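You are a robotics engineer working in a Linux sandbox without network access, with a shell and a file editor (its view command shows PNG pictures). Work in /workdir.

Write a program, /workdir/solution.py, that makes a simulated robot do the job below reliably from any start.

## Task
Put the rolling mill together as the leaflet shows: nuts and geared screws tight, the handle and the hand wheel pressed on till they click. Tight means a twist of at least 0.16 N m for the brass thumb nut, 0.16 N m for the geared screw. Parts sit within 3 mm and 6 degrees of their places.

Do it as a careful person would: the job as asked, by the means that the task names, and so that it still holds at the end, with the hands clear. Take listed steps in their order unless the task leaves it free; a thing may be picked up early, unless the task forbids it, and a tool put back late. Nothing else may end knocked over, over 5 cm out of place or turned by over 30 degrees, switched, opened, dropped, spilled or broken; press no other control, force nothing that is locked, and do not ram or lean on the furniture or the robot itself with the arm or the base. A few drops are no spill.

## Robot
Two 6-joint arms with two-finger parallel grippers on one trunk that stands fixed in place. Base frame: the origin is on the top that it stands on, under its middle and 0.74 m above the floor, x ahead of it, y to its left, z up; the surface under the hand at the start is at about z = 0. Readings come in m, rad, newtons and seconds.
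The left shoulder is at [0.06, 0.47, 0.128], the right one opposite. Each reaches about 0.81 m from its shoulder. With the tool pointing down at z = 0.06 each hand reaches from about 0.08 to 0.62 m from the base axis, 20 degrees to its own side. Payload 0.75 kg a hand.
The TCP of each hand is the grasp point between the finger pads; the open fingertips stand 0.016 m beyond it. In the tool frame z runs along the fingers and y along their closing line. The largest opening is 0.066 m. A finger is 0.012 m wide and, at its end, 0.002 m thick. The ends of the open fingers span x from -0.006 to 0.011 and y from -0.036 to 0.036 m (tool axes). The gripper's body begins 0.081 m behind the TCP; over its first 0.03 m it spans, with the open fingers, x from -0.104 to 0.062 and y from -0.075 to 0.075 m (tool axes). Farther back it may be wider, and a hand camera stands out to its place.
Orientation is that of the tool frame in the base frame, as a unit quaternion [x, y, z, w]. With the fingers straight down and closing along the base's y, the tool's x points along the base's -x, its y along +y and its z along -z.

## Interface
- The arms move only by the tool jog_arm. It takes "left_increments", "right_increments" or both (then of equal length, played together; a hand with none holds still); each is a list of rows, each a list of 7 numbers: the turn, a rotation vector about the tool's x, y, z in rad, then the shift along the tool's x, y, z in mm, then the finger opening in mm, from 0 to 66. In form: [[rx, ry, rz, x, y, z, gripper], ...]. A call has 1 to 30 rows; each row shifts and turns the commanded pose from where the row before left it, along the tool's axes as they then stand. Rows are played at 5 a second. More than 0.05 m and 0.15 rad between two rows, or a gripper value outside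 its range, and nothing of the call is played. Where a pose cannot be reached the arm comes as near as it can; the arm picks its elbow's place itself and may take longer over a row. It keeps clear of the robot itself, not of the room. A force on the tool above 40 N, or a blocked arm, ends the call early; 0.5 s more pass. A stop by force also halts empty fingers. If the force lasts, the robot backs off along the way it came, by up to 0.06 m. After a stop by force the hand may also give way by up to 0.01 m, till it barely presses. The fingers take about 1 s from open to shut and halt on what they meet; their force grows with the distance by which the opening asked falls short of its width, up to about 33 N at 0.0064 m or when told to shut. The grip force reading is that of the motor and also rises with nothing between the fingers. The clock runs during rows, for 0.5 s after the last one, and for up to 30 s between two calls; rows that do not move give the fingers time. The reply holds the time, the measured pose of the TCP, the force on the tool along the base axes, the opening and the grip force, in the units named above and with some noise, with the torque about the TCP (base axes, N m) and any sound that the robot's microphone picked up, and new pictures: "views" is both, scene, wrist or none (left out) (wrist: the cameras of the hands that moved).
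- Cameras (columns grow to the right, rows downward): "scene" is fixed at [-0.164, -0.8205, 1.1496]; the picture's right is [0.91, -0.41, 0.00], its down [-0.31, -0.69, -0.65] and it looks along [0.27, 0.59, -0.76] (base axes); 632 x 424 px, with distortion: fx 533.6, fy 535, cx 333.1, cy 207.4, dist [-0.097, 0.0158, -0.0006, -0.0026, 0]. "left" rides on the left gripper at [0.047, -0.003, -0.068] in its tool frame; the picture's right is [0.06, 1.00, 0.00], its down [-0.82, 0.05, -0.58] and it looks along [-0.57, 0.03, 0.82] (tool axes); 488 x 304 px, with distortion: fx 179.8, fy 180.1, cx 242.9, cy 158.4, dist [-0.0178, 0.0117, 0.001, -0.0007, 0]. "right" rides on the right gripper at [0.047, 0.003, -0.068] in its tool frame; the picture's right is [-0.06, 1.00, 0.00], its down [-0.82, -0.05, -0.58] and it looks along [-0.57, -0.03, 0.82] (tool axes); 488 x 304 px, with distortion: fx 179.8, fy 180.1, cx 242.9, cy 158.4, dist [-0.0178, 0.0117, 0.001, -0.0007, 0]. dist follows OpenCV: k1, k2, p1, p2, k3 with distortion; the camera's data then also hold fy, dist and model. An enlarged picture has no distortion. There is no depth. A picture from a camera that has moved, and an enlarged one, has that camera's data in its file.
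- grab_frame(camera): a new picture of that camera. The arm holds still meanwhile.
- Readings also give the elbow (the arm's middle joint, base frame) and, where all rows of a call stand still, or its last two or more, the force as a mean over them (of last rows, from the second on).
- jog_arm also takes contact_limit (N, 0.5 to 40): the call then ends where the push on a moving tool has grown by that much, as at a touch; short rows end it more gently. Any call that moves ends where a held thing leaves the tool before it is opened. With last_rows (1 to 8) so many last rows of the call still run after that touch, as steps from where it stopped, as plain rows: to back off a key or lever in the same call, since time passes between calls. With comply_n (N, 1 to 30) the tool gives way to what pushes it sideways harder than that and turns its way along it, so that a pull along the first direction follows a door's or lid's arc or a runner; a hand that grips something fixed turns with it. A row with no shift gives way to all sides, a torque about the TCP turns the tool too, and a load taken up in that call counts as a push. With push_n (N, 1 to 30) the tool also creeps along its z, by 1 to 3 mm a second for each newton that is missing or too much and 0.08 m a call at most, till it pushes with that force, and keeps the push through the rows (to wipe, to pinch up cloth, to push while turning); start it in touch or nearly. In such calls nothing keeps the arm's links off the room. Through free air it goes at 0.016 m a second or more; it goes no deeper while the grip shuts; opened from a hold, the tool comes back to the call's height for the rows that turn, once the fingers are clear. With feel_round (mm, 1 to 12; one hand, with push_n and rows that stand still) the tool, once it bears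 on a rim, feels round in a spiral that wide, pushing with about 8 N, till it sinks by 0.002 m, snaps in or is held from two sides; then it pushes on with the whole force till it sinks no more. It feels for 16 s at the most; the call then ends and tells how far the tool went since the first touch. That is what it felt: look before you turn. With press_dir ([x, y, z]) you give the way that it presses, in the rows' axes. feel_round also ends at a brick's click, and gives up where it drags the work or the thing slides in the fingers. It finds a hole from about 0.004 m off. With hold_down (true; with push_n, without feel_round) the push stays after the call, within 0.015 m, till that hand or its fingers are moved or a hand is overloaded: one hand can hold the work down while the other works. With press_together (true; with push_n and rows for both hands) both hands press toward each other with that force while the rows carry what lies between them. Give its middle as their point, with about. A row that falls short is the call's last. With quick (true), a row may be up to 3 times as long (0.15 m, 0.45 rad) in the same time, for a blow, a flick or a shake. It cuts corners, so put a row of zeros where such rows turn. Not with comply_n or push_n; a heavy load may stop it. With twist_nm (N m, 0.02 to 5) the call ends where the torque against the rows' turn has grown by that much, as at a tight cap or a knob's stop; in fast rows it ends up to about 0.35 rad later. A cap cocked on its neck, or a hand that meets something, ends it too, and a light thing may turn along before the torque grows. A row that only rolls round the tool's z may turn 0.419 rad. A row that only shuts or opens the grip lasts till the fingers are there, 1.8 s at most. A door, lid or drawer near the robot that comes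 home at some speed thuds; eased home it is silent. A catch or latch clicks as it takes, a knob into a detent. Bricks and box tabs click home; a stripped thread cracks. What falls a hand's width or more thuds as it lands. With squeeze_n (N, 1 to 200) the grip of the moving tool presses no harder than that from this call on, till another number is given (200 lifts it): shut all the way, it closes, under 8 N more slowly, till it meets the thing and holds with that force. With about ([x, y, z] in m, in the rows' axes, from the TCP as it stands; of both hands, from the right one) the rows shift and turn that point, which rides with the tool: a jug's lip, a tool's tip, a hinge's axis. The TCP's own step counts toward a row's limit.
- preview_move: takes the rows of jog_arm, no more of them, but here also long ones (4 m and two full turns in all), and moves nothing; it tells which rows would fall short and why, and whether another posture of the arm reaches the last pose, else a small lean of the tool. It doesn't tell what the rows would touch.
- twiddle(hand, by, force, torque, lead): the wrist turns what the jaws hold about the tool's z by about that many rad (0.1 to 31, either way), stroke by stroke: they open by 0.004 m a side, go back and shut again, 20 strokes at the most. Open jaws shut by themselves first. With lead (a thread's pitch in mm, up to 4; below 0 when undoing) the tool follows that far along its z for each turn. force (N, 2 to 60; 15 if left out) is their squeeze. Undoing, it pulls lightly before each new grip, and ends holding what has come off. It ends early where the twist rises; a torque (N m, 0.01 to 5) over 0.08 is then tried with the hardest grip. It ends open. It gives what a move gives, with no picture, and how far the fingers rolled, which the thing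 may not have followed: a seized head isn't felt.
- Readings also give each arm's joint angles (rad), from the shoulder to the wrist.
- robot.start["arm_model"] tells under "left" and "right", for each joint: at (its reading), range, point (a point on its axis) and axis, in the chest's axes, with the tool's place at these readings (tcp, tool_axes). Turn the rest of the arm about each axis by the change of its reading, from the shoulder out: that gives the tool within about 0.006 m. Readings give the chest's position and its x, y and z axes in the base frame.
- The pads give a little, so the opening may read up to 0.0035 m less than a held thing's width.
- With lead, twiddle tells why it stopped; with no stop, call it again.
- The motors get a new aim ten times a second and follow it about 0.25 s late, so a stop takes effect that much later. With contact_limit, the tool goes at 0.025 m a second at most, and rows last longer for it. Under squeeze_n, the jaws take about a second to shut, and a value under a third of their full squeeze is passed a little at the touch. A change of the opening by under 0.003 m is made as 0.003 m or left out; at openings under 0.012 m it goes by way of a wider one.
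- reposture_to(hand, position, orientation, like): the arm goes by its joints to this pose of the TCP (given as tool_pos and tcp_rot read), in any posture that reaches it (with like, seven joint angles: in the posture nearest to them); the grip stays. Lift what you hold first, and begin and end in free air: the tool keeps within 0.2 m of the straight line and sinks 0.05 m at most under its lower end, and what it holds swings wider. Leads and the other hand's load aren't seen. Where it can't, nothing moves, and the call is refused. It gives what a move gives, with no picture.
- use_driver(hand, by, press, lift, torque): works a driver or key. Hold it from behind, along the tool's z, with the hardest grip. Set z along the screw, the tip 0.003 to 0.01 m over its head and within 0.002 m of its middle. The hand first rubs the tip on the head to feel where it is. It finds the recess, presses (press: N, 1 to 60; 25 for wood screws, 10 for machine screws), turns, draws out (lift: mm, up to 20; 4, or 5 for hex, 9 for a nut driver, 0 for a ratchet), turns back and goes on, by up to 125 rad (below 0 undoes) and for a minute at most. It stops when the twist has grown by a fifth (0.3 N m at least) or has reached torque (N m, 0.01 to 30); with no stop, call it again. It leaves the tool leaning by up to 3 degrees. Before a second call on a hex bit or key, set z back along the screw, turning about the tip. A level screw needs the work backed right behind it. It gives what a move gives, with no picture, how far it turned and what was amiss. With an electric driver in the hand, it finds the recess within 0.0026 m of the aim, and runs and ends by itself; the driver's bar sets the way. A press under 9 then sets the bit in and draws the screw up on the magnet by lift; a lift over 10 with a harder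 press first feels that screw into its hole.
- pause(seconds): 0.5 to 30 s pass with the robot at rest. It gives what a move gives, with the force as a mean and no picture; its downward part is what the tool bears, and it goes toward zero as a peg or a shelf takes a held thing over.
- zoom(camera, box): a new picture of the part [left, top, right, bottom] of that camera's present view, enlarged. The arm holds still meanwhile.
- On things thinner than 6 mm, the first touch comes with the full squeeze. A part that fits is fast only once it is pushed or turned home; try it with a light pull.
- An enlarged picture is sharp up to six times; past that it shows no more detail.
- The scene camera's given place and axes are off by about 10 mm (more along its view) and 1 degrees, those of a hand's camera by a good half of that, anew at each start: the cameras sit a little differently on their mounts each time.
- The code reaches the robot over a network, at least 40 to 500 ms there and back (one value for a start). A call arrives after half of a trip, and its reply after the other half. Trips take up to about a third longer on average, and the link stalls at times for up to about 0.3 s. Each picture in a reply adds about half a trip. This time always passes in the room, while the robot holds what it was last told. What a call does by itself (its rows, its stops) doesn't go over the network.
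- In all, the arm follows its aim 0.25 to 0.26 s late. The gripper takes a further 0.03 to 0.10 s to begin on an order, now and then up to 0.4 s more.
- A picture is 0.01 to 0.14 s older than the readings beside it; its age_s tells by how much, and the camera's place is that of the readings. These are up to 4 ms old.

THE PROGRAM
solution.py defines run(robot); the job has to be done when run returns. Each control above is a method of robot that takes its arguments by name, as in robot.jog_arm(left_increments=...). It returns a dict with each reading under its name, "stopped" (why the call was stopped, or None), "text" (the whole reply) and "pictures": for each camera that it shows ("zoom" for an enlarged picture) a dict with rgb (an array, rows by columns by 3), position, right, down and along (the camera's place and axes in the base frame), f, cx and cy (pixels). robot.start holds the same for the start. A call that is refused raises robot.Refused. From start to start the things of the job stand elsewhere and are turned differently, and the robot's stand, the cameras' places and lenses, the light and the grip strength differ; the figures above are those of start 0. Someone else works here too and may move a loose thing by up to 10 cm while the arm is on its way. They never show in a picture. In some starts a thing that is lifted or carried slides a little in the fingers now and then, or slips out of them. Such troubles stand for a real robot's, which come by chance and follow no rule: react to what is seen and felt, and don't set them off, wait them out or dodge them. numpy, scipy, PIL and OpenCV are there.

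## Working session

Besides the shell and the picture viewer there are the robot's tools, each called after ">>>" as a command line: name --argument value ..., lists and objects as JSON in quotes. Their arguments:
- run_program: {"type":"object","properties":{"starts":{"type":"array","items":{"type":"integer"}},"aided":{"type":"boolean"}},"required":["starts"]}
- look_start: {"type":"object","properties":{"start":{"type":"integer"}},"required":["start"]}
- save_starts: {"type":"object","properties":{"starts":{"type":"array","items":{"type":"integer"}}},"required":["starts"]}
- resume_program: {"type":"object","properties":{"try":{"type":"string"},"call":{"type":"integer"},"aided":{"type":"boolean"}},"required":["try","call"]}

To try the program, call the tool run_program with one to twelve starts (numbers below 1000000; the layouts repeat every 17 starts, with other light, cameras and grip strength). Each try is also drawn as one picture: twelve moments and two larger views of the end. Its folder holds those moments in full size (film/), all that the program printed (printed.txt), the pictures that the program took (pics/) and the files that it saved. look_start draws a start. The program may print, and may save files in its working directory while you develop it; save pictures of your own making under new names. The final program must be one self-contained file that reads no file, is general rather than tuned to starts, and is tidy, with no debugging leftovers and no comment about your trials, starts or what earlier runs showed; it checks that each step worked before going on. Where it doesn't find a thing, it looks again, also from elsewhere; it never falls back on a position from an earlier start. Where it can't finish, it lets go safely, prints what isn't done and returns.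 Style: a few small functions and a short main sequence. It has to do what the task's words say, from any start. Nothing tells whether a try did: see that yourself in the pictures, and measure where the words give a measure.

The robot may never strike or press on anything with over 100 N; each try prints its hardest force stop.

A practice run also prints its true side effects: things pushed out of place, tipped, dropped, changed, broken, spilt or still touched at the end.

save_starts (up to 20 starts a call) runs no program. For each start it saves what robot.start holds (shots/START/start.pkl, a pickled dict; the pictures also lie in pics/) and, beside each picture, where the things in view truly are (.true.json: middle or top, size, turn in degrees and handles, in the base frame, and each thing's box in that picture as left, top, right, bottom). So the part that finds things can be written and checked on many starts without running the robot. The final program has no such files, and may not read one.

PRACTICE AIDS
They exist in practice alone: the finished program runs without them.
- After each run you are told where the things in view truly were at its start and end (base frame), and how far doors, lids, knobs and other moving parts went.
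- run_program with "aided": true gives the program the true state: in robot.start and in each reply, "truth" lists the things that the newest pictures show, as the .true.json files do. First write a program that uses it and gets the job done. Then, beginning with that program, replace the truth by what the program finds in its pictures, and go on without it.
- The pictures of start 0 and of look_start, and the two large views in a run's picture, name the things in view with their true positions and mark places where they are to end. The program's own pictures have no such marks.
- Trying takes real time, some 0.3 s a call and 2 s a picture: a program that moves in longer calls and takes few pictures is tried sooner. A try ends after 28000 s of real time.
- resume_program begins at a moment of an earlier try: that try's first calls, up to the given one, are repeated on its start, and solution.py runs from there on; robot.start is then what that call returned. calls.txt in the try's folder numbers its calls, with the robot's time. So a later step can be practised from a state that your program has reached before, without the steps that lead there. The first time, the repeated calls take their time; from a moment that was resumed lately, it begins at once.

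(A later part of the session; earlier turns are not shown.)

```bash
cd /workdir/dev; cat head.py geom.py kinem.py arm.py
```

```text
import functools
import itertools

import cv2
import numpy as np
from scipy.spatial import ConvexHull
from scipy.spatial.transform import Rotation

# ---------------------------------------------------------------- poses (4 x 4 matrices, millimetres)

X, Y, Z = np.eye(3)


def pose(at=(0, 0, 0), turn=None):
    T = np.eye(4)
    T[:3, 3] = at
    if turn is not None:
        T[:3, :3] = turn
    return T


def spin(axis, degrees):
    return pose(turn=Rotation.from_rotvec(np.radians(degrees) * np.asarray(axis, float)).as_matrix())


def shift(x=0.0, y=0.0, z=0.0):
    return pose((x, y, z))


def inv(T):
    return pose(-T[:3, :3].T @ T[:3, 3], T[:3, :3].T)


def apply(T, points):
    return np.asarray(points, float) @ T[:3, :3].T + T[:3, 3]


def nudge(step):
    """The pose of a step: a shift, then a rotation vector."""
    return pose(step[:3], cv2.Rodrigues(np.asarray(step[3:], float))[0])


def step_of(T):
    return np.r_[T[:3, 3], Rotation.from_matrix(T[:3, :3]).as_rotvec()]


def unit(v):
    v = np.asarray(v, float)
    return v / (np.linalg.norm(v, axis=-1, keepdims=True) + 1e-12)


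def angle(a, b):
    return np.degrees(np.arccos(np.clip(unit(a) @ unit(b), -1, 1)))


# ---------------------------------------------------------------- the arms' kinematics

UPPER_ARM, FOREARM, HAND = np.array([59.55, 0, 300]), 300.0, 199.8
LOW = np.array([-3.0, -1.7, 0.2, -3.0, -1.8, -2.95])
HIGH = np.array([3.0, 1.2, 2.9, 3.0, 2.15, 2.95])


def turns(axis, angles):
    """Rotation matrices about the y axis (1) or the z axis (2)."""
    R = np.zeros(np.shape(angles) + (3, 3))
    a, b = (axis + 1) % 3, (axis + 2) % 3
    R[..., axis, axis], R[..., a, a], R[..., b, b] = 1, np.cos(angles), np.cos(angles)
    R[..., b, a], R[..., a, b] = np.sin(angles), -np.sin(angles)
    return R


def shoulder(side):
    return np.array([60.0, 470.0 * side, 128.0])


def forward(q, side):
    """Tool poses and elbow places for joint angles; side is 1 for the left arm and -1 for the right."""
    q = np.moveaxis(np.asarray(q, float), -1, 0)
    upper = turns(2, -side * q[0]) @ turns(1, q[1])
    fore = upper @ turns(1, q[2])
    T = np.zeros(q.shape[1:] + (4, 4))
    T[..., :3, :3] = fore @ turns(2, -side * q[3]) @ turns(1, q[4]) @ turns(2, -side * q[5])
    elbow = shoulder(side) + upper @ UPPER_ARM
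    T[..., :3, 3], T[..., 3, 3] = elbow + FOREARM * fore[..., 2] + HAND * T[..., :3, 2], 1
    return T, elbow


def backward(T, side):
    """Joint angles for tool poses (elbow up, wrist bent down), and how far the wrist is from the shoulder."""
    w = T[..., :3, 3] - HAND * T[..., :3, 2] - shoulder(side)
    upper, kink, far = np.linalg.norm(UPPER_ARM), np.arctan2(UPPER_ARM[0], UPPER_ARM[2]), np.linalg.norm(w, axis=-1)
    bend = np.arccos(np.clip((far ** 2 - upper ** 2 - FOREARM ** 2) / (2 * upper * FOREARM), -1, 1))
    heading = np.arctan2(w[..., 1], w[..., 0])
    lean = np.arctan2(np.hypot(w[..., 0], w[..., 1]), w[..., 2]) - np.arctan2(FOREARM * np.sin(bend), upper + FOREARM * np.cos(bend))
    R = np.swapaxes(turns(2, heading) @ turns(1, lean + bend), -1, -2) @ T[..., :3, :3]
    return np.stack([-side * heading, lean - kink, bend + kink, -side * np.arctan2(R[..., 1, 2], R[..., 0, 2]),
                     np.arccos(np.clip(R[..., 2, 2], -1, 1)), -side * np.arctan2(R[..., 2, 1], -R[..., 2, 0])], -1), far


def jacobian(q, side):
    """The tool's step, in its own axes, for each radian of each joint."""
    T = forward(q + 1e-5 * np.vstack([np.zeros(6), np.eye(6)]), side)[0]
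    D = inv(T[0]) @ T[1:]
    return np.c_[D[:, :3, 3], D[:, 2, 1], D[:, 0, 2], D[:, 1, 0]].T / 1e-5


# ---------------------------------------------------------------- moving an arm

MOUNTS = {1: nudge(np.r_[47, -3, -68, np.radians([-28.05, -26.41, 83.61])]),
          -1: nudge(np.r_[47, 3, -68, np.radians([-26.82, -28.51, 90.24])])}
DOWN = pose(turn=np.diag([-1.0, 1.0, -1.0]))
STRETCH, OPEN = 597.0, 66.0
HAND_CORNERS = np.array([[x, y, z, 1] for x, z, reach in ((-104, -92, 22), (62, -55, 13), (-25, -81, 75), (25, -81, 75), (0, -260, 45))
                         for y in (-reach, reach)], float)


class Mishap(Exception):
    """Something did not go as planned."""


class Arm:
    """One arm. `q` are the joint readings, `errors` its joint offsets and the step that its camera is off by, `slack` how
    far the command leads the joints, `hold` the width of what is held and `rear` the room behind the shoulder."""

    def __init__(self, robot, name):
        self.robot, self.name, self.side = robot, name, 1 if name == 'left' else -1
        self.errors, self.slack, self.opening, self.parked = np.zeros(12), np.zeros(6), OPEN, False
        self.held, self.hold, self.rear, self.bumps, self.clicked = None, 0.0, 200.0, 0, False
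        self.note(robot.start)

    def note(self, reply):
        """Take in the readings of a reply; the tool's pose is read more finely than the joints are."""
        get = lambda key: np.array(reply[f'{self.name}_{key}'], float)
        q = get('joint angles')[[0, 1, 3, 4, 5, 6]]
        read = pose(1000 * get('tool_pos'), Rotation.from_quat(get('tcp_rot')).as_matrix())
        weight = np.array([12, 12, 12, 1500, 1500, 1500.0])
        J = weight[:, None] * jacobian(q, self.side)
        self.q = q + np.linalg.solve(J.T @ J + 1000 ** 2 * np.eye(6), J.T @ (weight * step_of(inv(forward(q, self.side)[0]) @ read)))
        self.force, self.width, self.reply = get('ft_force'), 1000 * float(get('grip_width')), reply
        self.twist = -get('wrist_torque') @ read[:3, 2]
        self.clicked |= any(sound in str(reply.get('heard')) for sound in ('snap', 'click'))
        return reply

    @property
    def tool(self):
        return forward(self.q + self.errors[:6], self.side)[0]

    @property
    def mount(self):
        return MOUNTS[self.side] @ nudge(self.errors[6:])

    @property
    def camera(self):
        return self.tool @ self.mount

    def joints(self, T):
        return backward(T, self.side)[0] - self.errors[:6]

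    def reaches(self, T):
        """Whether the arm can take these poses, clear of its limits and without leaning far out backwards."""
        q, far = backward(T, self.side)
        q = q - self.errors[:6]
        behind = -300 * np.sin(q[..., 1])
        return ((q > LOW) & (q < HIGH)).all(-1) & (far < STRETCH) & (q[..., 4] > 0.25) & (np.abs(q[..., 0]) < 2.0) & \
            (np.abs(q[..., 3]) < 2.0) & (behind * np.sin(q[..., 0]) < self.rear) & (behind < 200)

    def effort(self, T):
        """A cost of these poses: for leaning, for stretching and for twisting the wrist."""
        q, far = backward(T, self.side)
        cost = (np.arccos(np.clip(-T[..., 2, 2], -1, 1)) / 0.6) ** 2 + (np.maximum(far - 570, 0) / 25) ** 2 + (q[..., 5] / 2.6) ** 4
        return np.where(self.reaches(T), cost + 0.3 * q[..., 3] ** 2, np.inf)

    def eased(self, T):
        """The pose, leaned about the tool point in the arm's own plane as little as it takes to reach it."""
        across = np.cross(Z, unit((T[:3, 3] - shoulder(self.side)) * [1, 1, 0]))
        leans = np.array(sorted(np.arange(-60, 61, 3), key=abs))
        poses = np.tile(T, (len(leans), 1, 1))
        poses[:, :3, :3] = Rotation.from_rotvec(np.outer(np.radians(leans), across)).as_matrix() @ T[:3, :3]
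        return poses[self.reaches(poses).argmax()]

    def softness(self, q):
        """How far each joint sags at q, and how far its friction lets it rest from its command."""
        T, elbow = forward(q, self.side)
        wrist = T[:3, 3] - HAND * T[:3, 2] - shoulder(self.side)
        wrist, elbow = np.array([wrist, elbow - shoulder(self.side)]) @ unit(wrist * [1, 1, 0]) / 1000
        return np.array([[0, 34 * wrist + 22 * elbow, 30 * (wrist - elbow), 0, 0, 0], [2.3, 1 + 27 * wrist, 7, 2.2, 3, 3]]) / 1000

    def aim(self, q):
        """The command under which the soft joints rest at q."""
        return forward(q + self.slack - self.softness(q)[0], self.side)[0]

    def rows(self, path):
        rows, last, aim = [], self.q, self.aim(self.q)
        for q in path:
            band = self.softness(q)[1]
            self.slack = np.clip(self.slack + 10 * (q - last), -band, band)
            step = step_of(inv(aim) @ self.aim(q))
            parts = int(max(np.linalg.norm(step[:3]) / 48, np.linalg.norm(step[3:]) / 0.145)) + 1
            for k in range(parts):
                back = nudge(step * k / parts)[:3, :3].T
                rows.append([*step[3:] / parts, *back @ step[:3] / parts])
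            last, aim = q, self.aim(q)
        return rows

    def jog(self, rows, **options):
        """Play rows of turns and shifts; whether one of the options stopped them."""
        rows = [[float(v) for v in row] + [float(np.clip(self.opening, 0, OPEN))] for row in rows]
        for first in range(0, len(rows), 30):
            stopped = self.note(self.robot.jog_arm(**{self.name + '_increments': rows[first:first + 30]}, **options))['stopped']
            if stopped or 'push_n' in options:
                self.slack = np.zeros(6)
            if self.held and self.width < self.hold - 4:
                raise Mishap(f'the {self.held.kind.name} slipped out of the fingers')
            if stopped and not {'contact_limit', 'push_n', 'twist_nm'} & set(options):
                self.bumps += 1
                raise Mishap(f'the {self.name} arm was stopped: {stopped}')
            if stopped:
                return True
        return False

    def follow(self, path, touching=False, **options):
        """Go through these joint angles. Where the arm rests short of them in free air, its sag was misjudged."""
        stopped = self.jog(self.rows(path) + [np.zeros(6)], **options)
        if not stopped:
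            band = np.inf if touching else self.softness(self.q)[1]
            self.slack = np.clip(self.slack + path[-1] - self.q, -band, band)
        return stopped

    def line(self, goal, pace=25.0, start=None):
        """Joint angles, row by row, along a straight line that begins and ends gently."""
        start = self.tool if start is None else start
        turn = Rotation.from_matrix(start[:3, :3].T @ goal[:3, :3]).as_rotvec()
        n = int(max(np.linalg.norm(goal[:3, 3] - start[:3, 3]) / pace, np.linalg.norm(turn) / 0.1) * 1.4) + 2
        return self.joints(np.array([pose(start[:3, 3] + s * (goal[:3, 3] - start[:3, 3]), start[:3, :3] @ cv2.Rodrigues(s * turn)[0])
                                     for s in gently(n)]))

    def go(self, goal, within=2.0, tries=2, pace=25.0, **options):
        """Move in a straight line, and again while the arm rests too far off; whether it was stopped."""
        for _ in range(tries):
            stopped = self.follow(self.line(goal, pace), **options)
            if stopped or self.off(goal) < within:
                break
        return stopped

    def off(self, goal):
        step = step_of(inv(goal) @ self.tool)
        return np.linalg.norm(step * [1, 1, 0.5, 40, 40, 40])

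    def sweep(self, start, goal, pace=40.0):
        """Joint angles, row by row, with all joints turning evenly."""
        a, b = self.joints(start), self.joints(goal)
        n = int(max(np.abs((b - a)[:3]).max() * 450 / pace, np.abs(b - a).max() / 0.2, angle_between(start, goal) / 7.5) * 1.2) + 3
        return a + np.outer(gently(n), b - a)

    def grip(self, opening, rest=1, **options):
        self.opening = opening
        return self.jog([np.zeros(6)] * rest, **options)

    def roll(self, turn, pace, **options):
        """Turn the hand about its own axis, by at most `pace` rad a row; whether it was stopped."""
        n = int(abs(turn) / pace) + 1
        return self.jog([[0, 0, turn / n, 0, 0, 0]] * n, **options)

    def push(self, force, way, rows=2, **options):
        """Press along a direction of the base frame."""
        self.jog([np.zeros(6)] * rows, push_n=force, press_dir=[float(v) for v in way @ self.tool[:3, :3]], **options)

    def zoom(self, box):
        """An enlarged picture of at least the box (left, top, right, bottom) in the camera's pixels."""
        half = np.clip(max(box[2] - box[0], (box[3] - box[1]) * 488 / 304) / 2, 41, 243) * np.array([1, 304 / 488])
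        middle = np.clip([(box[0] + box[2]) / 2, (box[1] + box[3]) / 2], half, [488, 304] - half)
        reply = self.robot.zoom(camera=self.name, box=[int(round(v)) for v in (*middle - half, *middle + half)])
        return View(reply['pictures']['zoom'], self)

    def zoom_on(self, points, margin=8):
        """An enlarged picture that holds these points, given in the camera's axes."""
        pixels = np.clip([243, 158] + 180 * points[:, :2] / np.maximum(points[:, 2:], 20), 0, [488, 304])
        return self.zoom([*pixels.min(0) - margin, *pixels.max(0) + margin])

    def fingers(self):
        """The fingers as a thing that may hide others from the camera."""
        return finger_shape(self.width, edges=False), inv(self.mount)


def gently(n):
    """n shares of a way, the last being 1, with small steps at both ends."""
    steps = np.minimum(np.minimum(np.arange(n) + 0.7, np.arange(n)[::-1] + 0.4), 2.5)
    return np.cumsum(steps) / steps.sum()


def angle_between(A, B):
    return np.degrees(np.linalg.norm(step_of(inv(A) @ B)[3:]))
```

```bash
cd /workdir/dev; cat shape.py view.py parts.py kinds.py
```

```text
# ---------------------------------------------------------------- shapes and their edges

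class Shape:
    """A thing as convex solids, which hide what lies behind them, and the edges that a picture shows."""

    def __init__(self, pitch=1.5):
        self.pitch, self.solids, self.barrels, self.stack = pitch, [], [], ((), ())
        self.points, self.tangents = np.zeros((0, 3)), np.zeros((0, 3))

    def count(self, length):
        return max(1, int(round(length / self.pitch)))

    def edge(self, points, tangents):
        self.points = np.vstack([self.points, points])
        self.tangents = np.vstack([self.tangents, np.broadcast_to(unit(tangents), points.shape)])

    def path(self, *corners):
        for a, b in zip(np.array(corners[:-1], float), np.array(corners[1:], float)):
            n = self.count(np.linalg.norm(b - a))
            self.edge(a + np.outer((np.arange(n) + 0.5) / n, b - a), b - a)

    def ring(self, centre, radius, axis=2, arc=(0, 360)):
        u, v = np.eye(3)[(axis + 1) % 3], np.eye(3)[(axis + 2) % 3]
        n = self.count(radius * np.radians(arc[1] - arc[0]))
        t = np.radians(arc[0] + (np.arange(n)[:, None] + 0.5) / n * (arc[1] - arc[0]))
        self.edge(centre + radius * (np.cos(t) * u + np.sin(t) * v), np.cos(t) * v - np.sin(t) * u)

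    def box(self, x, y, z, edges=True):
        low, high = np.sort([x, y, z], axis=1).T
        self.solids.append(np.c_[np.vstack([np.eye(3), -np.eye(3)]), np.r_[-high, low]])
        for axis in range(3 if edges else 0):
            for a, b in itertools.product((low, high), repeat=2):
                ends = np.array([low, high], float)
                ends[:, axis - 1], ends[:, axis - 2] = a[axis - 1], b[axis - 2]
                self.path(*ends)

    def rod(self, radius, span, axis=2, at=(0, 0, 0), edges=True):
        w, u, v = np.roll(np.eye(3), -axis, axis=0)
        a, b = (np.array(at) + w * s for s in sorted(span))
        t = np.arange(12)[:, None] * np.pi / 6
        sides = np.cos(t) * u + np.sin(t) * v
        self.solids.append(np.vstack([np.c_[sides, -sides @ a - 0.96 * radius], [*w, -w @ b], [*-w, w @ a]]))
        if edges:
            self.ring(a, radius, axis)
            self.ring(b, radius, axis)
            n = self.count(abs(span[1] - span[0]))
            self.barrels.append((a + np.outer((np.arange(n) + 0.5) / n, b - a), w, radius))

    def hull(self, corners):
        self.solids.append(np.unique(ConvexHull(corners).equations.round(5), axis=0))

    def skin(self):
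        """Points all over the shape's edges and round sides."""
        sides = [line[::2] + a * radius * u for line, w, radius in self.barrels for a in (-1, 1) for u in np.linalg.svd(w[None])[2][1:]]
        points = np.vstack([self.points, *sides])
        return points[np.unique(np.round(points / 3), axis=0, return_index=True)[1]]

    def bounds(self):
        return np.array([self.skin.min(0), self.skin.max(0)])

    def ball(self):
        """The middle and the radius of a ball round the shape."""
        middle = self.bounds.mean(0)
        return middle, np.linalg.norm(self.skin - middle, axis=1).max()

    def add(self, other, T):
        """Take in another shape that stands at the pose T."""
        self.solids += [planes @ inv(T) for planes in other.solids]
        self.barrels += [(apply(T, line), T[:3, :3] @ w, r) for line, w, r in other.barrels]
        self.edge(apply(T, other.points), other.tangents @ T[:3, :3].T)
        return self

    def stacked(self):
        """All planes of all solids, and the row at which each solid begins."""
        if len(self.stack[1]) != len(self.solids):
            self.stack = np.vstack(self.solids).astype(np.float32), np.cumsum([0] + [len(s) for s in self.solids[:-1]])
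        return self.stack

    def depth(self, points):
        """How far the points lie inside the shape (below zero: outside)."""
        planes, starts = self.stacked()
        return -np.maximum.reduceat(planes[:, :3] @ points.T.astype(np.float32) + planes[:, 3:], starts).min(0)

    def gap(self, other, T, most=30.0):
        """About how far another shape, standing at T, is from this one; below zero where they overlap."""
        ways = ((self, other, T), (other, self, inv(T)))
        for a, b, where in ways:
            middle = apply(where, b.ball[0])
            if np.linalg.norm(middle - np.clip(middle, *a.bounds)) > b.ball[1] + most:
                return most
        for a, b, where in ways:
            points = apply(where, b.skin)
            points = points[((points > a.bounds[0] - most - 2) & (points < a.bounds[1] + most + 2)).all(1)]
            if len(points):
                most = min(most, -float(a.depth(points).max()))
        return most

    def hides(self, points, eye):
        """Which of the points the shape hides from the eye."""
        planes, starts = self.stacked()
        near = points.astype(np.float32) @ planes[:, :3].T + planes[:, 3] + np.float32(0.08)
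        fall = near - (planes[:, :3] @ eye + planes[:, 3]).astype(np.float32)
        cross = near / np.where(np.abs(fall) < 1e-6, np.float32(1e-6), fall)
        enter = np.maximum.reduceat(np.where(fall > -1e-6, cross, np.float32(0)), starts, axis=1)
        leave = np.minimum.reduceat(np.where(fall > -1e-6, np.float32(1), cross), starts, axis=1)
        return (np.maximum(enter, 0) < np.minimum(leave, 1)).any(1)

    def drop_seams(self):
        """Forget the edges along which two solids meet flush."""
        u = unit(np.cross(self.tangents, np.where(np.abs(self.tangents[:, 2:]) > 0.9, X, Z)))
        v = np.cross(self.tangents, u)
        inside = sum(self.depth(self.points + 0.2 * (a * u + b * v)) > 0 for a in (-1, 1) for b in (-1, 1))
        self.points, self.tangents = self.points[inside % 2 == 1], self.tangents[inside % 2 == 1]

    def outline(self, eye):
        """All edge points and their directions, with the outlines of round bodies as seen from the eye."""
        points, tangents = [self.points], [self.tangents]
        for line, w, radius in self.barrels:
            out = eye - line[0] - w * ((eye - line[0]) @ w)
            c = radius / max(np.linalg.norm(out), 1e-6)
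            for side in ((-1, 1) if c < 0.9 else ()):
                points.append(line + radius * (c * unit(out) + side * np.sqrt(1 - c * c) * np.cross(w, unit(out))))
                tangents.append(np.tile(w, (len(line), 1)))
        return np.vstack(points), np.vstack(tangents)


# ---------------------------------------------------------------- pictures, and shapes fitted to them

class View:
    """A picture without distortion. Poses called `seen` lead from a thing's axes to the camera's."""

    def __init__(self, picture, arm=None):
        rgb, self.f = picture['rgb'], float(picture['f'])
        self.centre = np.array([picture['cx'], picture['cy']], float)
        if arm:
            self.arm, self.q, self.width = arm, arm.q, arm.width
        self.rgb, self.size = rgb, np.array(rgb.shape[1::-1])
        self.tone = cv2.GaussianBlur(np.sqrt(rgb.astype(np.float32) + 6) * 16, (0, 0), 0.7)
        self.maps = {}

    @staticmethod
    def any():
        """A blank picture of a hand's camera, to tell what it would show."""
        view = View(dict(rgb=np.zeros((1, 1, 3)), f=180, cx=243, cy=158))
        view.size = np.array([488, 304])
        return view

    def project(self, points):
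        return self.centre + self.f * points[..., :2] / np.maximum(points[..., 2:], 1.0)

    @property
    def camera(self):
        return forward(self.q + self.arm.errors[:6], self.arm.side)[0] @ self.arm.mount

    def blockers(self, things):
        """The fingers and these things, as (shape, seen)."""
        back = inv(self.camera)
        return [(finger_shape(self.width, edges=False), inv(self.arm.mount))] + [(thing.kind.shape, back @ thing.pose) for thing in things]

    def shows(self, points, margin=3):
        pixels = self.project(points)
        return (points[..., 2] > 10) & (pixels > margin).all(-1) & (pixels < self.size - 1 - margin).all(-1)

    def edges(self, shape, seen, others=(), most=600):
        """The shape's edge points that are in sight; others are (shape, seen) of things that may hide it."""
        eye = inv(seen)[:3, 3]
        points, tangents = shape.outline(eye)
        keep = np.flatnonzero(self.shows(apply(seen, points)))
        keep = keep[np.linspace(0, len(keep) - 1, min(len(keep), 2 * most)).astype(int)]
        keep = keep[np.abs((unit(points[keep] - eye) * tangents[keep]).sum(1)) < 0.985]
        for other, where in [(shape, seen), *others]:
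            if len(keep) and other.solids:
                nearer = points[keep] + unit(eye - points[keep]) * (0 if other is shape else 3.5)
                keep = keep[~other.hides(apply(inv(where) @ seen, nearer), inv(where)[:3, 3])]
        return points[keep], tangents[keep]

    def trace(self, points, tangents, seen):
        """Pixels of edge points, and the normals of the edges in the picture."""
        pixels = self.project(apply(seen, points))
        along = unit(self.project(apply(seen, points + 0.1 * tangents)) - pixels)
        return pixels, along[:, ::-1] * [-1, 1]

    def has_colour(self, kind, seen, others=()):
        """Whether the outline of a thing is filled with the colour of its kind."""
        shape, pixels = kind.shape, self.project(apply(seen, kind.shape.skin))
        if kind.colour is None or not self.shows(apply(seen, shape.ball[0]), -20):
            return kind.colour is None
        pixels = pixels.min(0) + np.ptp(pixels, axis=0) * (np.indices((16, 16)).reshape(2, -1).T + 0.5) / 16
        rays = unit(np.c_[(pixels - self.centre) / self.f, np.ones(len(pixels))])
        keep = self.shows(2000 * rays) & shape.hides(apply(inv(seen), 2000 * rays), inv(seen)[:3, 3])
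        for other, where in others:
            before = rays * (np.linalg.norm(apply(seen, shape.ball[0])) - shape.ball[1] / 2)
            keep &= ~other.hides(apply(inv(where), before), inv(where)[:3, 3])
        if keep.sum() < 20:
            return False
        r, g, b = np.log(self.rgb[tuple(pixels[keep].astype(int).T[::-1])] + 10.0).T
        warm, red = np.percentile(r - b, 60), np.median(r - g)
        light = np.percentile(g, 35) - np.log(np.median(self.rgb[::4, ::4, 1]) + 10.0)
        return {'brass': red < 0.65 and (warm > 0.55 or np.percentile(r, 50) > 5.55), 'red': red > 0.45, 'blue': warm < -0.1,
                'black': warm < 0.35 and light < -0.05, 'steel': warm < 0.42 and light > -0.5}[kind.colour]

    def edge_maps(self, scale, floor=2.0):
        """For each of eight directions, how clearly an edge runs that way near each pixel of a smaller copy."""
        if scale not in self.maps:
            small = cv2.resize(self.tone, None, fx=1 / scale, fy=1 / scale, interpolation=cv2.INTER_AREA)
            gx, gy = cv2.Sobel(small, -1, 1, 0) / 8, cv2.Sobel(small, -1, 0, 1) / 8
            xx, yy, xy = (gx * gx).sum(2), (gy * gy).sum(2), (gx * gy).sum(2)
            power, way = xx + yy, np.arctan2(2 * xy, xx - yy) / 2
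            clear = power / (power + 0.5 * cv2.blur(power, (7, 7)) + 4 * np.median(power) + floor)
            maps = [(clear * np.cos(way - k * np.pi / 8) ** 12).astype(np.float32) for k in range(8)]
            self.maps[scale] = np.array([cv2.GaussianBlur(cv2.dilate(m, np.ones((2, 2))), (0, 0), 0.8) for m in maps])
        return self.maps[scale]

    def slide(self, points, tangents, seen, reach, scale):
        """Slide the edges over the picture by up to `reach` pixels: the best score and the pose that gives it."""
        maps, r = self.edge_maps(scale), int(np.ceil(reach / scale))
        if (scale, r) not in self.maps:
            self.maps[scale, r] = np.pad(maps, ((0, 0), (r, r), (r, r)), constant_values=0.15)
        pixels, normals = self.trace(points, tangents, seen)
        ways = np.round(np.arctan2(normals[:, 1], normals[:, 0]) * 8 / np.pi).astype(int) % 8
        cells = np.clip(np.round((pixels + 0.5) / scale).astype(int), 0, np.array(maps.shape[:0:-1]) - 1)
        windows = np.lib.stride_tricks.sliding_window_view(self.maps[scale, r], (2 * r + 1, 2 * r + 1), (1, 2))
        score = windows[ways, cells[:, 1], cells[:, 0]].mean(0)
        row, column = np.unravel_index(score.argmax(), score.shape)
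        middle = apply(seen, points.mean(0))
        moved = middle + np.array([column - r, row - r, 0]) * scale * middle[2] / self.f
        return score.max(), nudge(np.r_[0, 0, 0, np.cross(unit(middle), unit(moved))]) @ seen

    def crossings(self, pixels, normals, reach):
        """Along each normal: the places of the colour steps within reach, and their strengths."""
        s = np.arange(-reach - 2, reach + 3, dtype=np.float32)
        along = normals[:, ::-1] * [1, -1]
        profile = 0
        for t in (-1.5, 0, 1.5):
            grid = ((pixels + t * along)[:, None] + s[:, None] * normals[:, None]).astype(np.float32)
            profile = profile + cv2.remap(self.tone, grid[..., 0], grid[..., 1], cv2.INTER_LINEAR, borderMode=cv2.BORDER_REPLICATE) / 3
        rise = np.linalg.norm(profile[:, 2:] - profile[:, :-2], axis=2) / 2
        a, b, c = rise[:, :-2], rise[:, 1:-1], rise[:, 2:]
        floor = 1.0 + 2.0 * np.median(rise)
        strength = np.where((b > a) & (b >= c), b * b / (b * b + floor ** 2 + 0.1 * b.max(1, keepdims=True) ** 2), 0)
        return s[2:-2] + np.clip(0.5 * (a - c) / np.minimum(a - 2 * b + c, -1e-6), -0.5, 0.5), strength

    def fit(self, shape, seen, spread, others=(), reaches=(8, 4, 2.5), prior=None):
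        """Pull the shape's edges onto the picture's. `spread` is the covariance of the prior, as a step in the
        shape's axes. Gives the pose, the information that the picture adds and the share of edges that were met."""
        prior, stiff = seen if prior is None else prior, np.linalg.inv(spread)
        for reach in reaches:
            points, tangents = self.edges(shape, seen, others)
            if len(points) < 12:
                return seen, np.zeros((6, 6)), 0.0
            pixels, normals = self.trace(points, tangents, seen)
            places, strength = self.crossings(pixels, normals, int(np.ceil(reach)) + 1)
            for width in np.geomspace(reach * 0.6, max(reach * 0.25, 0.7), 4):
                inside = apply(seen, points)
                gaps = places - ((self.project(inside) - pixels) * normals).sum(1, keepdims=True)
                votes = strength / (1 + (gaps / width) ** 2) ** 2
                pick = np.arange(len(points)), votes.argmax(1)
                slope = np.c_[normals, -(normals * inside[:, :2]).sum(1) / inside[:, 2]] * self.f / inside[:, 2:] @ seen[:3, :3]
                J = np.c_[slope, np.cross(points, slope)]
                weights = votes[pick] * min(1, 40 / len(points)) / max(0.7, 0.15 * self.f / inside[:, 2].mean()) ** 2
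                info = J.T * weights @ J
                seen = seen @ nudge(np.linalg.solve(info + stiff, J.T * weights @ gaps[pick] - stiff @ step_of(inv(prior) @ seen)))
        return seen, info, float(np.mean((strength * (np.abs(gaps) < max(1.2, 0.3 * self.f / inside[:, 2].mean()))).max(1) > 0.35))


# ---------------------------------------------------------------- the parts, each in the mill's axes with its foot at z = 0

BOARD, NEAREST_WALL = 9.0, 580.0


def keys_shape():
    """What tells one end of the frame from the other: the feed table's socket and the guard's pins."""
    s = Shape(2.0)
    for a in (-1, 1):
        s.box((a * 8.9, a * 12.4), (-54.6, -29.8), (14, 27.7))
        s.box((-8.9, 8.9), (a * 8.9 - 42.2, a * 12.4 - 42.2), (14, 27.7))
    s.drop_seams()
    for a in (-1, 1):
        s.rod(2.6, (14, 26.8), at=(-75, a * 31.2, 0))
    return s


def frame_shape():
    s = Shape(2.0)
    s.box((-94.7, 94.7), (-54.7, 54.7), (6.3, 14))
    for a in (-1, 1):
        s.box((a * 39.6, a * 56.4), (-17.4, 17.4), (14, 33.6))
        s.box((a * 39.6, a * 56.4), (17.4, 34.6), (14, 117.6))
        s.box((a * 39.6, a * 56.4), (-17.4, -34.6), (14, 117.6))
    s.drop_seams()
    for a in (-1, 1):
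        s.rod(2.95, (117.6, 145.3), at=(a * 48, a * 26, 0))
        s.rod(2.9, (117.6, 131.5), at=(a * 48, -a * 26, 0))
    return s.add(keys_shape(), np.eye(4))


def block_shape(height, groove_below, groove_above):
    s = Shape()
    s.box((-14.6, 14.6), (-16.4, 16.4), (7.6 * groove_below, height - 7.6 * groove_above), edges=False)
    for a in (-1, 1):
        s.box((-14.6, 14.6), (a * 7.6, a * 16.4), (0, height), edges=False)
        half = [(-14.6, 22), (-9.65, 22), (-9.65, 16.4), (9.65, 16.4), (9.65, 22), (14.6, 22)]
        for z, groove, arc in ((0, groove_below, (0, 180)), (height, groove_above, (180, 360))):
            s.path(*[(x, a * y, z) for x, y in [(-14.6, 7.6 * groove), *half, (14.6, 7.6 * groove)]])
            if groove:
                s.path((-14.6, a * 7.6, z), (14.6, a * 7.6, z))
                s.ring(np.array([a * 14.6, 0, z]), 7.6, 0, arc)
        for x, y in half:
            s.path((x, a * y, 0), (x, a * y, height))
        for b in (-1, 1):
            s.box((b * 9.65, b * 14.6), (a * 7.6, a * 22), (0, height), edges=False)
    return s


def guard_shape():
    s = Shape(2.0)
    s.box((-9.5, -7), (-22, 22), (0, 97))
    s.box((-7, 9.5), (-19.5, 19.5), (94.5, 97))
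    for a in (-1, 1):
        s.box((-7, 9.5), (a * 19.5, a * 22), (0, 97))
        s.box((-9.5, 9.5), (a * 22, a * 40), (0, 2))
    s.drop_seams()
    for a in (-1, 1):
        s.ring(np.array([0, a * 31.2, 2]), 3.8)
    return s


def table_shape():
    s = Shape()
    s.box((-8, 8), (-8, 8), (0, 55))
    s.box((-26.8, 26.8), (-22, 22), (55, 59))
    for a in (-1, 1):
        s.box((a * 24, a * 26.8), (-22, 22), (59, 66))
    s.drop_seams()
    return s


def bridge_shape():
    s = Shape(2.0)
    s.box((-62, 62), (-37, 37), (0, 9.7))
    s.rod(8.05, (9.7, 31.7))
    s.rod(5, (31.7, 40.6))
    for a in (-1, 1):
        for y, radius in ((-26, 3.45), (0, 5.3), (26, 3.45)):
            s.ring(np.array([a * 48, y, 9.7]), radius)
    return s


def round_shape(*rods, hole=0.0, cog=None, pitch=1.0):
    """Rods (radius, from, to) along z, with a hole through them; cog is (teeth, root, tip, from, to)."""
    s = Shape(pitch)
    for radius, *span in rods:
        s.rod(radius, span)
    if cog:
        s.teeth, root, tip, *span = cog
        s.rod(root, span, edges=False)
        t = (np.arange(s.teeth)[:, None] + [-0.38, -0.13, 0.13, 0.38]).ravel() * 2 * np.pi / s.teeth
        r = np.tile([root, tip, tip, root], s.teeth)
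        for level in span:
            corners = np.c_[r * np.cos(t), r * np.sin(t), np.full(len(t), level)]
            s.path(*corners, corners[0])
    for level in (s.points[:, 2].min(), s.points[:, 2].max()) if hole else ():
        s.ring(Z * level, hole)
    return s


def roller_shape(*ends):
    return round_shape((16.6, -76.7, -65.6), (7, -65.6, -32), (16, -32, 32), *ends, pitch=1.5)


def handle_shape():
    s = round_shape((8.5, 0, 25.5))
    s.ring(np.zeros(3), 4.2)
    for a in (-1, 1):
        s.rod(5.9, (a * 6, a * 35.8), 0, at=(0, 0, 19))
    return s


def board_shape(*boxes):
    s = Shape(3.0)
    s.box((-135, 135), (-135, 135), (0, BOARD))
    for x, y, top in boxes:
        s.box(x, y, (BOARD, top))
    return s


def leaflet_shape():
    s, up = Shape(4.0), np.array([0.497, 0, 0.868])
    s.hull([up * h + [x, y, 2] for h in (0, 320) for x in (0, 5) for y in (-212, 212)])
    s.box((5, 170), (-212, 212), (0, 4), edges=False)
    for line in ([(-212, 320), (-212, 0), (212, 0), (212, 320), (-212, 320)], [(-207, 95), (207, 95)],
                 *[[(y, 8), (y, 92)] for y in (-67, 69, 135.5)]):
        s.path(*[up * h + [0, y, 2] for y, h in line])
    return s


def robot_shape():
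    """The trunk and the feet of both arms."""
    s = Shape(6.0)
    s.rod(56, (0, 45))
    s.rod(32, (45, 260))
    for y in (-470, 470):
        s.rod(105, (0, 20), at=(60, y, 0))
        s.rod(63, (20, 80), at=(60, y, 0))
        s.rod(42, (80, 170), at=(60, y, 0))
    return s


def wall_shape():
    s = Shape(60.0)
    s.box((-200, 900), (0, 60), (0, 800))
    return s


def unseen_shape():
    """The space that may be taken before the table has been looked over."""
    s = Shape(25.0)
    s.box((100, 700), (-620, 620), (0, 110))
    s.box((190, 420), (-150, 200), (0, 150))
    s.box((500, 700), (-300, 330), (0, 280))
    return s


@functools.lru_cache(None)
def finger_shape(opening, edges=True):
    """Both fingers in the tool's axes, with the edges that the hand's camera sees against the background."""
    s = Shape(1.0)
    for a in (-1, 1):
        def corner(h, near, outer):
            y = opening / 2 + (1.64 + 0.451 * min(h, 50) if outer else 0.1 * h - 0.08)
            return np.array([9.0 + 0.2 * h if near else -0.93 - 0.356 * h, a * y, 16 - h])
        s.hull([corner(h, near, outer) for h in (0, 50, 66) for near in (0, 1) for outer in (0, 1)])
        if edges:
            s.path(corner(34, 0, 0), corner(0, 0, 0), corner(0, 1, 0))
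            s.path(corner(0, 1, 1), corner(30, 1, 1))
    return s


@functools.lru_cache(None)
def hand_shape(opening):
    """The whole hand in the tool's axes, for keeping it clear of things."""
    s = Shape(3.0)
    s.solids = list(finger_shape(opening, edges=False).solids)
    for a in (-1, 1):
        s.box((-25, 25), (a * (opening / 2 + 6), a * (opening / 2 + 25)), (-81, -50))
        for x, y in itertools.product(((-1, -0.356), (9, 0.2)), ((0, 0.1), (1.7, 0.451))):
            s.path(*[(x[0] + x[1] * h, a * (opening / 2 + y[0] + y[1] * min(h, 50)), 16 - h) for h in (-1.5, 50, 66)])
    s.pitch = 7.0
    s.box((-25, 25), (-75, 75), (-111, -72))
    s.box((-104, -25), (-22, 22), (-140, -92))
    s.box((35, 62), (-13, 13), (-111, -55))
    s.box((-32, 32), (-38, 38), (-230, -111))
    return s


# ---------------------------------------------------------------- the kinds of things

class Kind:
    """`turn` is the turn about z, in degrees, that leaves it looking the same (0: any), `downs` are the directions
    in which it may rest on a top, the usual one first, and `rough` is its look from afar."""

    def __init__(self, name, shape, colour, turn, downs=(-Z,), count=1, look=None, flips=False):
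        self.name, self.shape, self.colour, self.turn, self.count = name, shape, colour, turn, count
        self.look, self.rough, self.flips = look or shape, shape, flips
        self.phases = np.arange(-1, 2) * 120 / look.teeth if look else (0,)
        self.rests = [self.grounded(pose(turn=Rotation.align_vectors([-Z], [down])[0].as_matrix())) for down in downs]

    def grounded(self, T):
        """The pose, shifted so that the thing stands on z = 0 with its middle over the origin."""
        return shift(*-apply(T, self.shape.ball[0])[:2], -apply(T, self.shape.points)[:, 2].min()) @ T

    def headings(self, rest, step):
        """The turns about the vertical that look different in this rest."""
        upright, level = abs(rest[2, 2]) > 0.999, abs(rest[2, 2]) < 0.01
        return np.arange(0, (self.turn or step) if upright else 180 if level and self.flips else 360, step)


class Thing:
    def __init__(self, kind, where):
        self.kind, self.pose, self.seat, self.grip = kind, where, None, None
        self.share, self.evidence, self.sure = 0.0, 0.0, False

    @property
    def middle(self):
        return apply(self.pose, self.kind.shape.ball[0])


FRAME = Kind('frame', frame_shape(), 'blue', 360)
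ROBOT = Kind('robot', robot_shape(), 'black', 360)
WALL = Kind('wall', wall_shape(), None, 360)
UNSEEN = Kind('unseen', unseen_shape(), None, 360)
LEAFLET = Kind('leaflet', leaflet_shape(), None, 360)
SHORT = Kind('short bearing', block_shape(22, False, True), 'brass', 180, (-Z, X, Y, Z), 2)
TALL = Kind('tall bearing', block_shape(35, True, True), 'brass', 180, (-Z, X, Y), 2, flips=True)
BLACK = Kind('pressure block', block_shape(18, True, False), 'black', 180, (-Z, X, Y, Z), 2)
PLAIN = Kind('plain roller', roller_shape((7, 32, 70), (4.9, 70, 88.5)), 'steel', 0, (X,))
GROOVED = Kind('grooved roller', roller_shape((7, 32, 64)), 'steel', 0, (X,))
TABLE = Kind('feed table', table_shape(), 'steel', 180, (-Z, (0, 0.97, -0.25), (0.95, 0, -0.32), Z))
GUARD = Kind('gear guard', guard_shape(), 'brass', 360, (-Z, X, -X))
BRIDGE = Kind('bridge', bridge_shape(), 'red', 180)
WASHER = Kind('washer', round_shape((8.8, 0, 2), hole=3.9), 'steel', 0, count=2, flips=True)
NUT = Kind('thumb nut', round_shape((8, 0, 3), (10.8, 3, 14), hole=3.1), 'brass', 0, (-Z, X, Z), 2)
SCREW = Kind('geared screw', round_shape((4.9, 0, 20), (7.9, 20, 40.5), (23.4, 40.5, 52)), 'black', 0, (-Z, (0.91, 0, -0.42), Z), 2,
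             round_shape((4.9, 0.8, 20), (7.9, 20, 40.8), cog=(24, 22.2, 24.5, 40.8, 51.8)))
GEAR = Kind('brass gear', round_shape((23.4, 0, 12), (8.9, 12, 20), (4, 20, 30)), 'brass', 0, (-Z, (0.7, 0, 0.72)),
            look=round_shape((8.85, 11.8, 20), (3.95, 20, 29), cog=(24, 22.2, 24.5, 0.8, 11.8)))
HANDLE = Kind('handle', handle_shape(), 'black', 180, (Y, -Z, Z))
WHEEL = Kind('hand wheel', round_shape((9.5, 0, 10.3), (28, 10.3, 21.6), hole=5.3), 'black', 0, (X, Z, (0.48, 0, -0.88)),
             look=round_shape((9.5, 0, 10.3), hole=5.3, cog=(18, 27.3, 28.7, 10.3, 21.6)))
PARTS = (SHORT, PLAIN, TALL, GROOVED, BLACK, TABLE, GUARD, BRIDGE, WASHER, NUT, SCREW, GEAR, HANDLE, WHEEL)

ROLLER_BOARD = Kind('roller board', board_shape(*[((x + a * 7, x + a * 14.2), (y - 5.7, y + 5.7), 32) for x in (39, 101)
                                                  for y in (-48, 48) for a in (-1, 1)]), None, 360)
PARTS_BOARD = Kind('parts board', board_shape(
    ((-124.8, -49.8), (11.6, 19), 16.8), ((-88.5, -81.5), (-38.2, -31.2), 17), ((-14, 14), (-15, 110.4), 30.6),
    ((76, 101), (-100.7, -75.5), 23), ((-111.5, -61.3), (-107.7, -102.3), 16.5), ((-111.5, -61.3), (-90, -84.6), 16.5)), None, 360)

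# where the boards' holders may carry a part
HOLDERS = [(ROLLER_BOARD, PLAIN, shift(39, 0, 32) @ spin(X, 90)), (ROLLER_BOARD, GROOVED, shift(101, 0, 32) @ spin(X, 90)),
           (PARTS_BOARD, WASHER, shift(-108.4, 15.3, 16.8)), (PARTS_BOARD, WASHER, shift(-66.2, 15.3, 16.8)),
           (PARTS_BOARD, SCREW, shift(0, 7.2, 11.5)), (PARTS_BOARD, SCREW, shift(0, 88.4, 11.5)),
           (PARTS_BOARD, WHEEL, shift(-86.4, -80.2, 37.3) @ spin(X, 90))]
for board in (ROLLER_BOARD, PARTS_BOARD):
    board.look = board.rough = Shape().add(board.shape, np.eye(4))
    for holder, part, place in HOLDERS:
        if holder is board and part is not SCREW:
            board.rough.add(part.rough, place)
```

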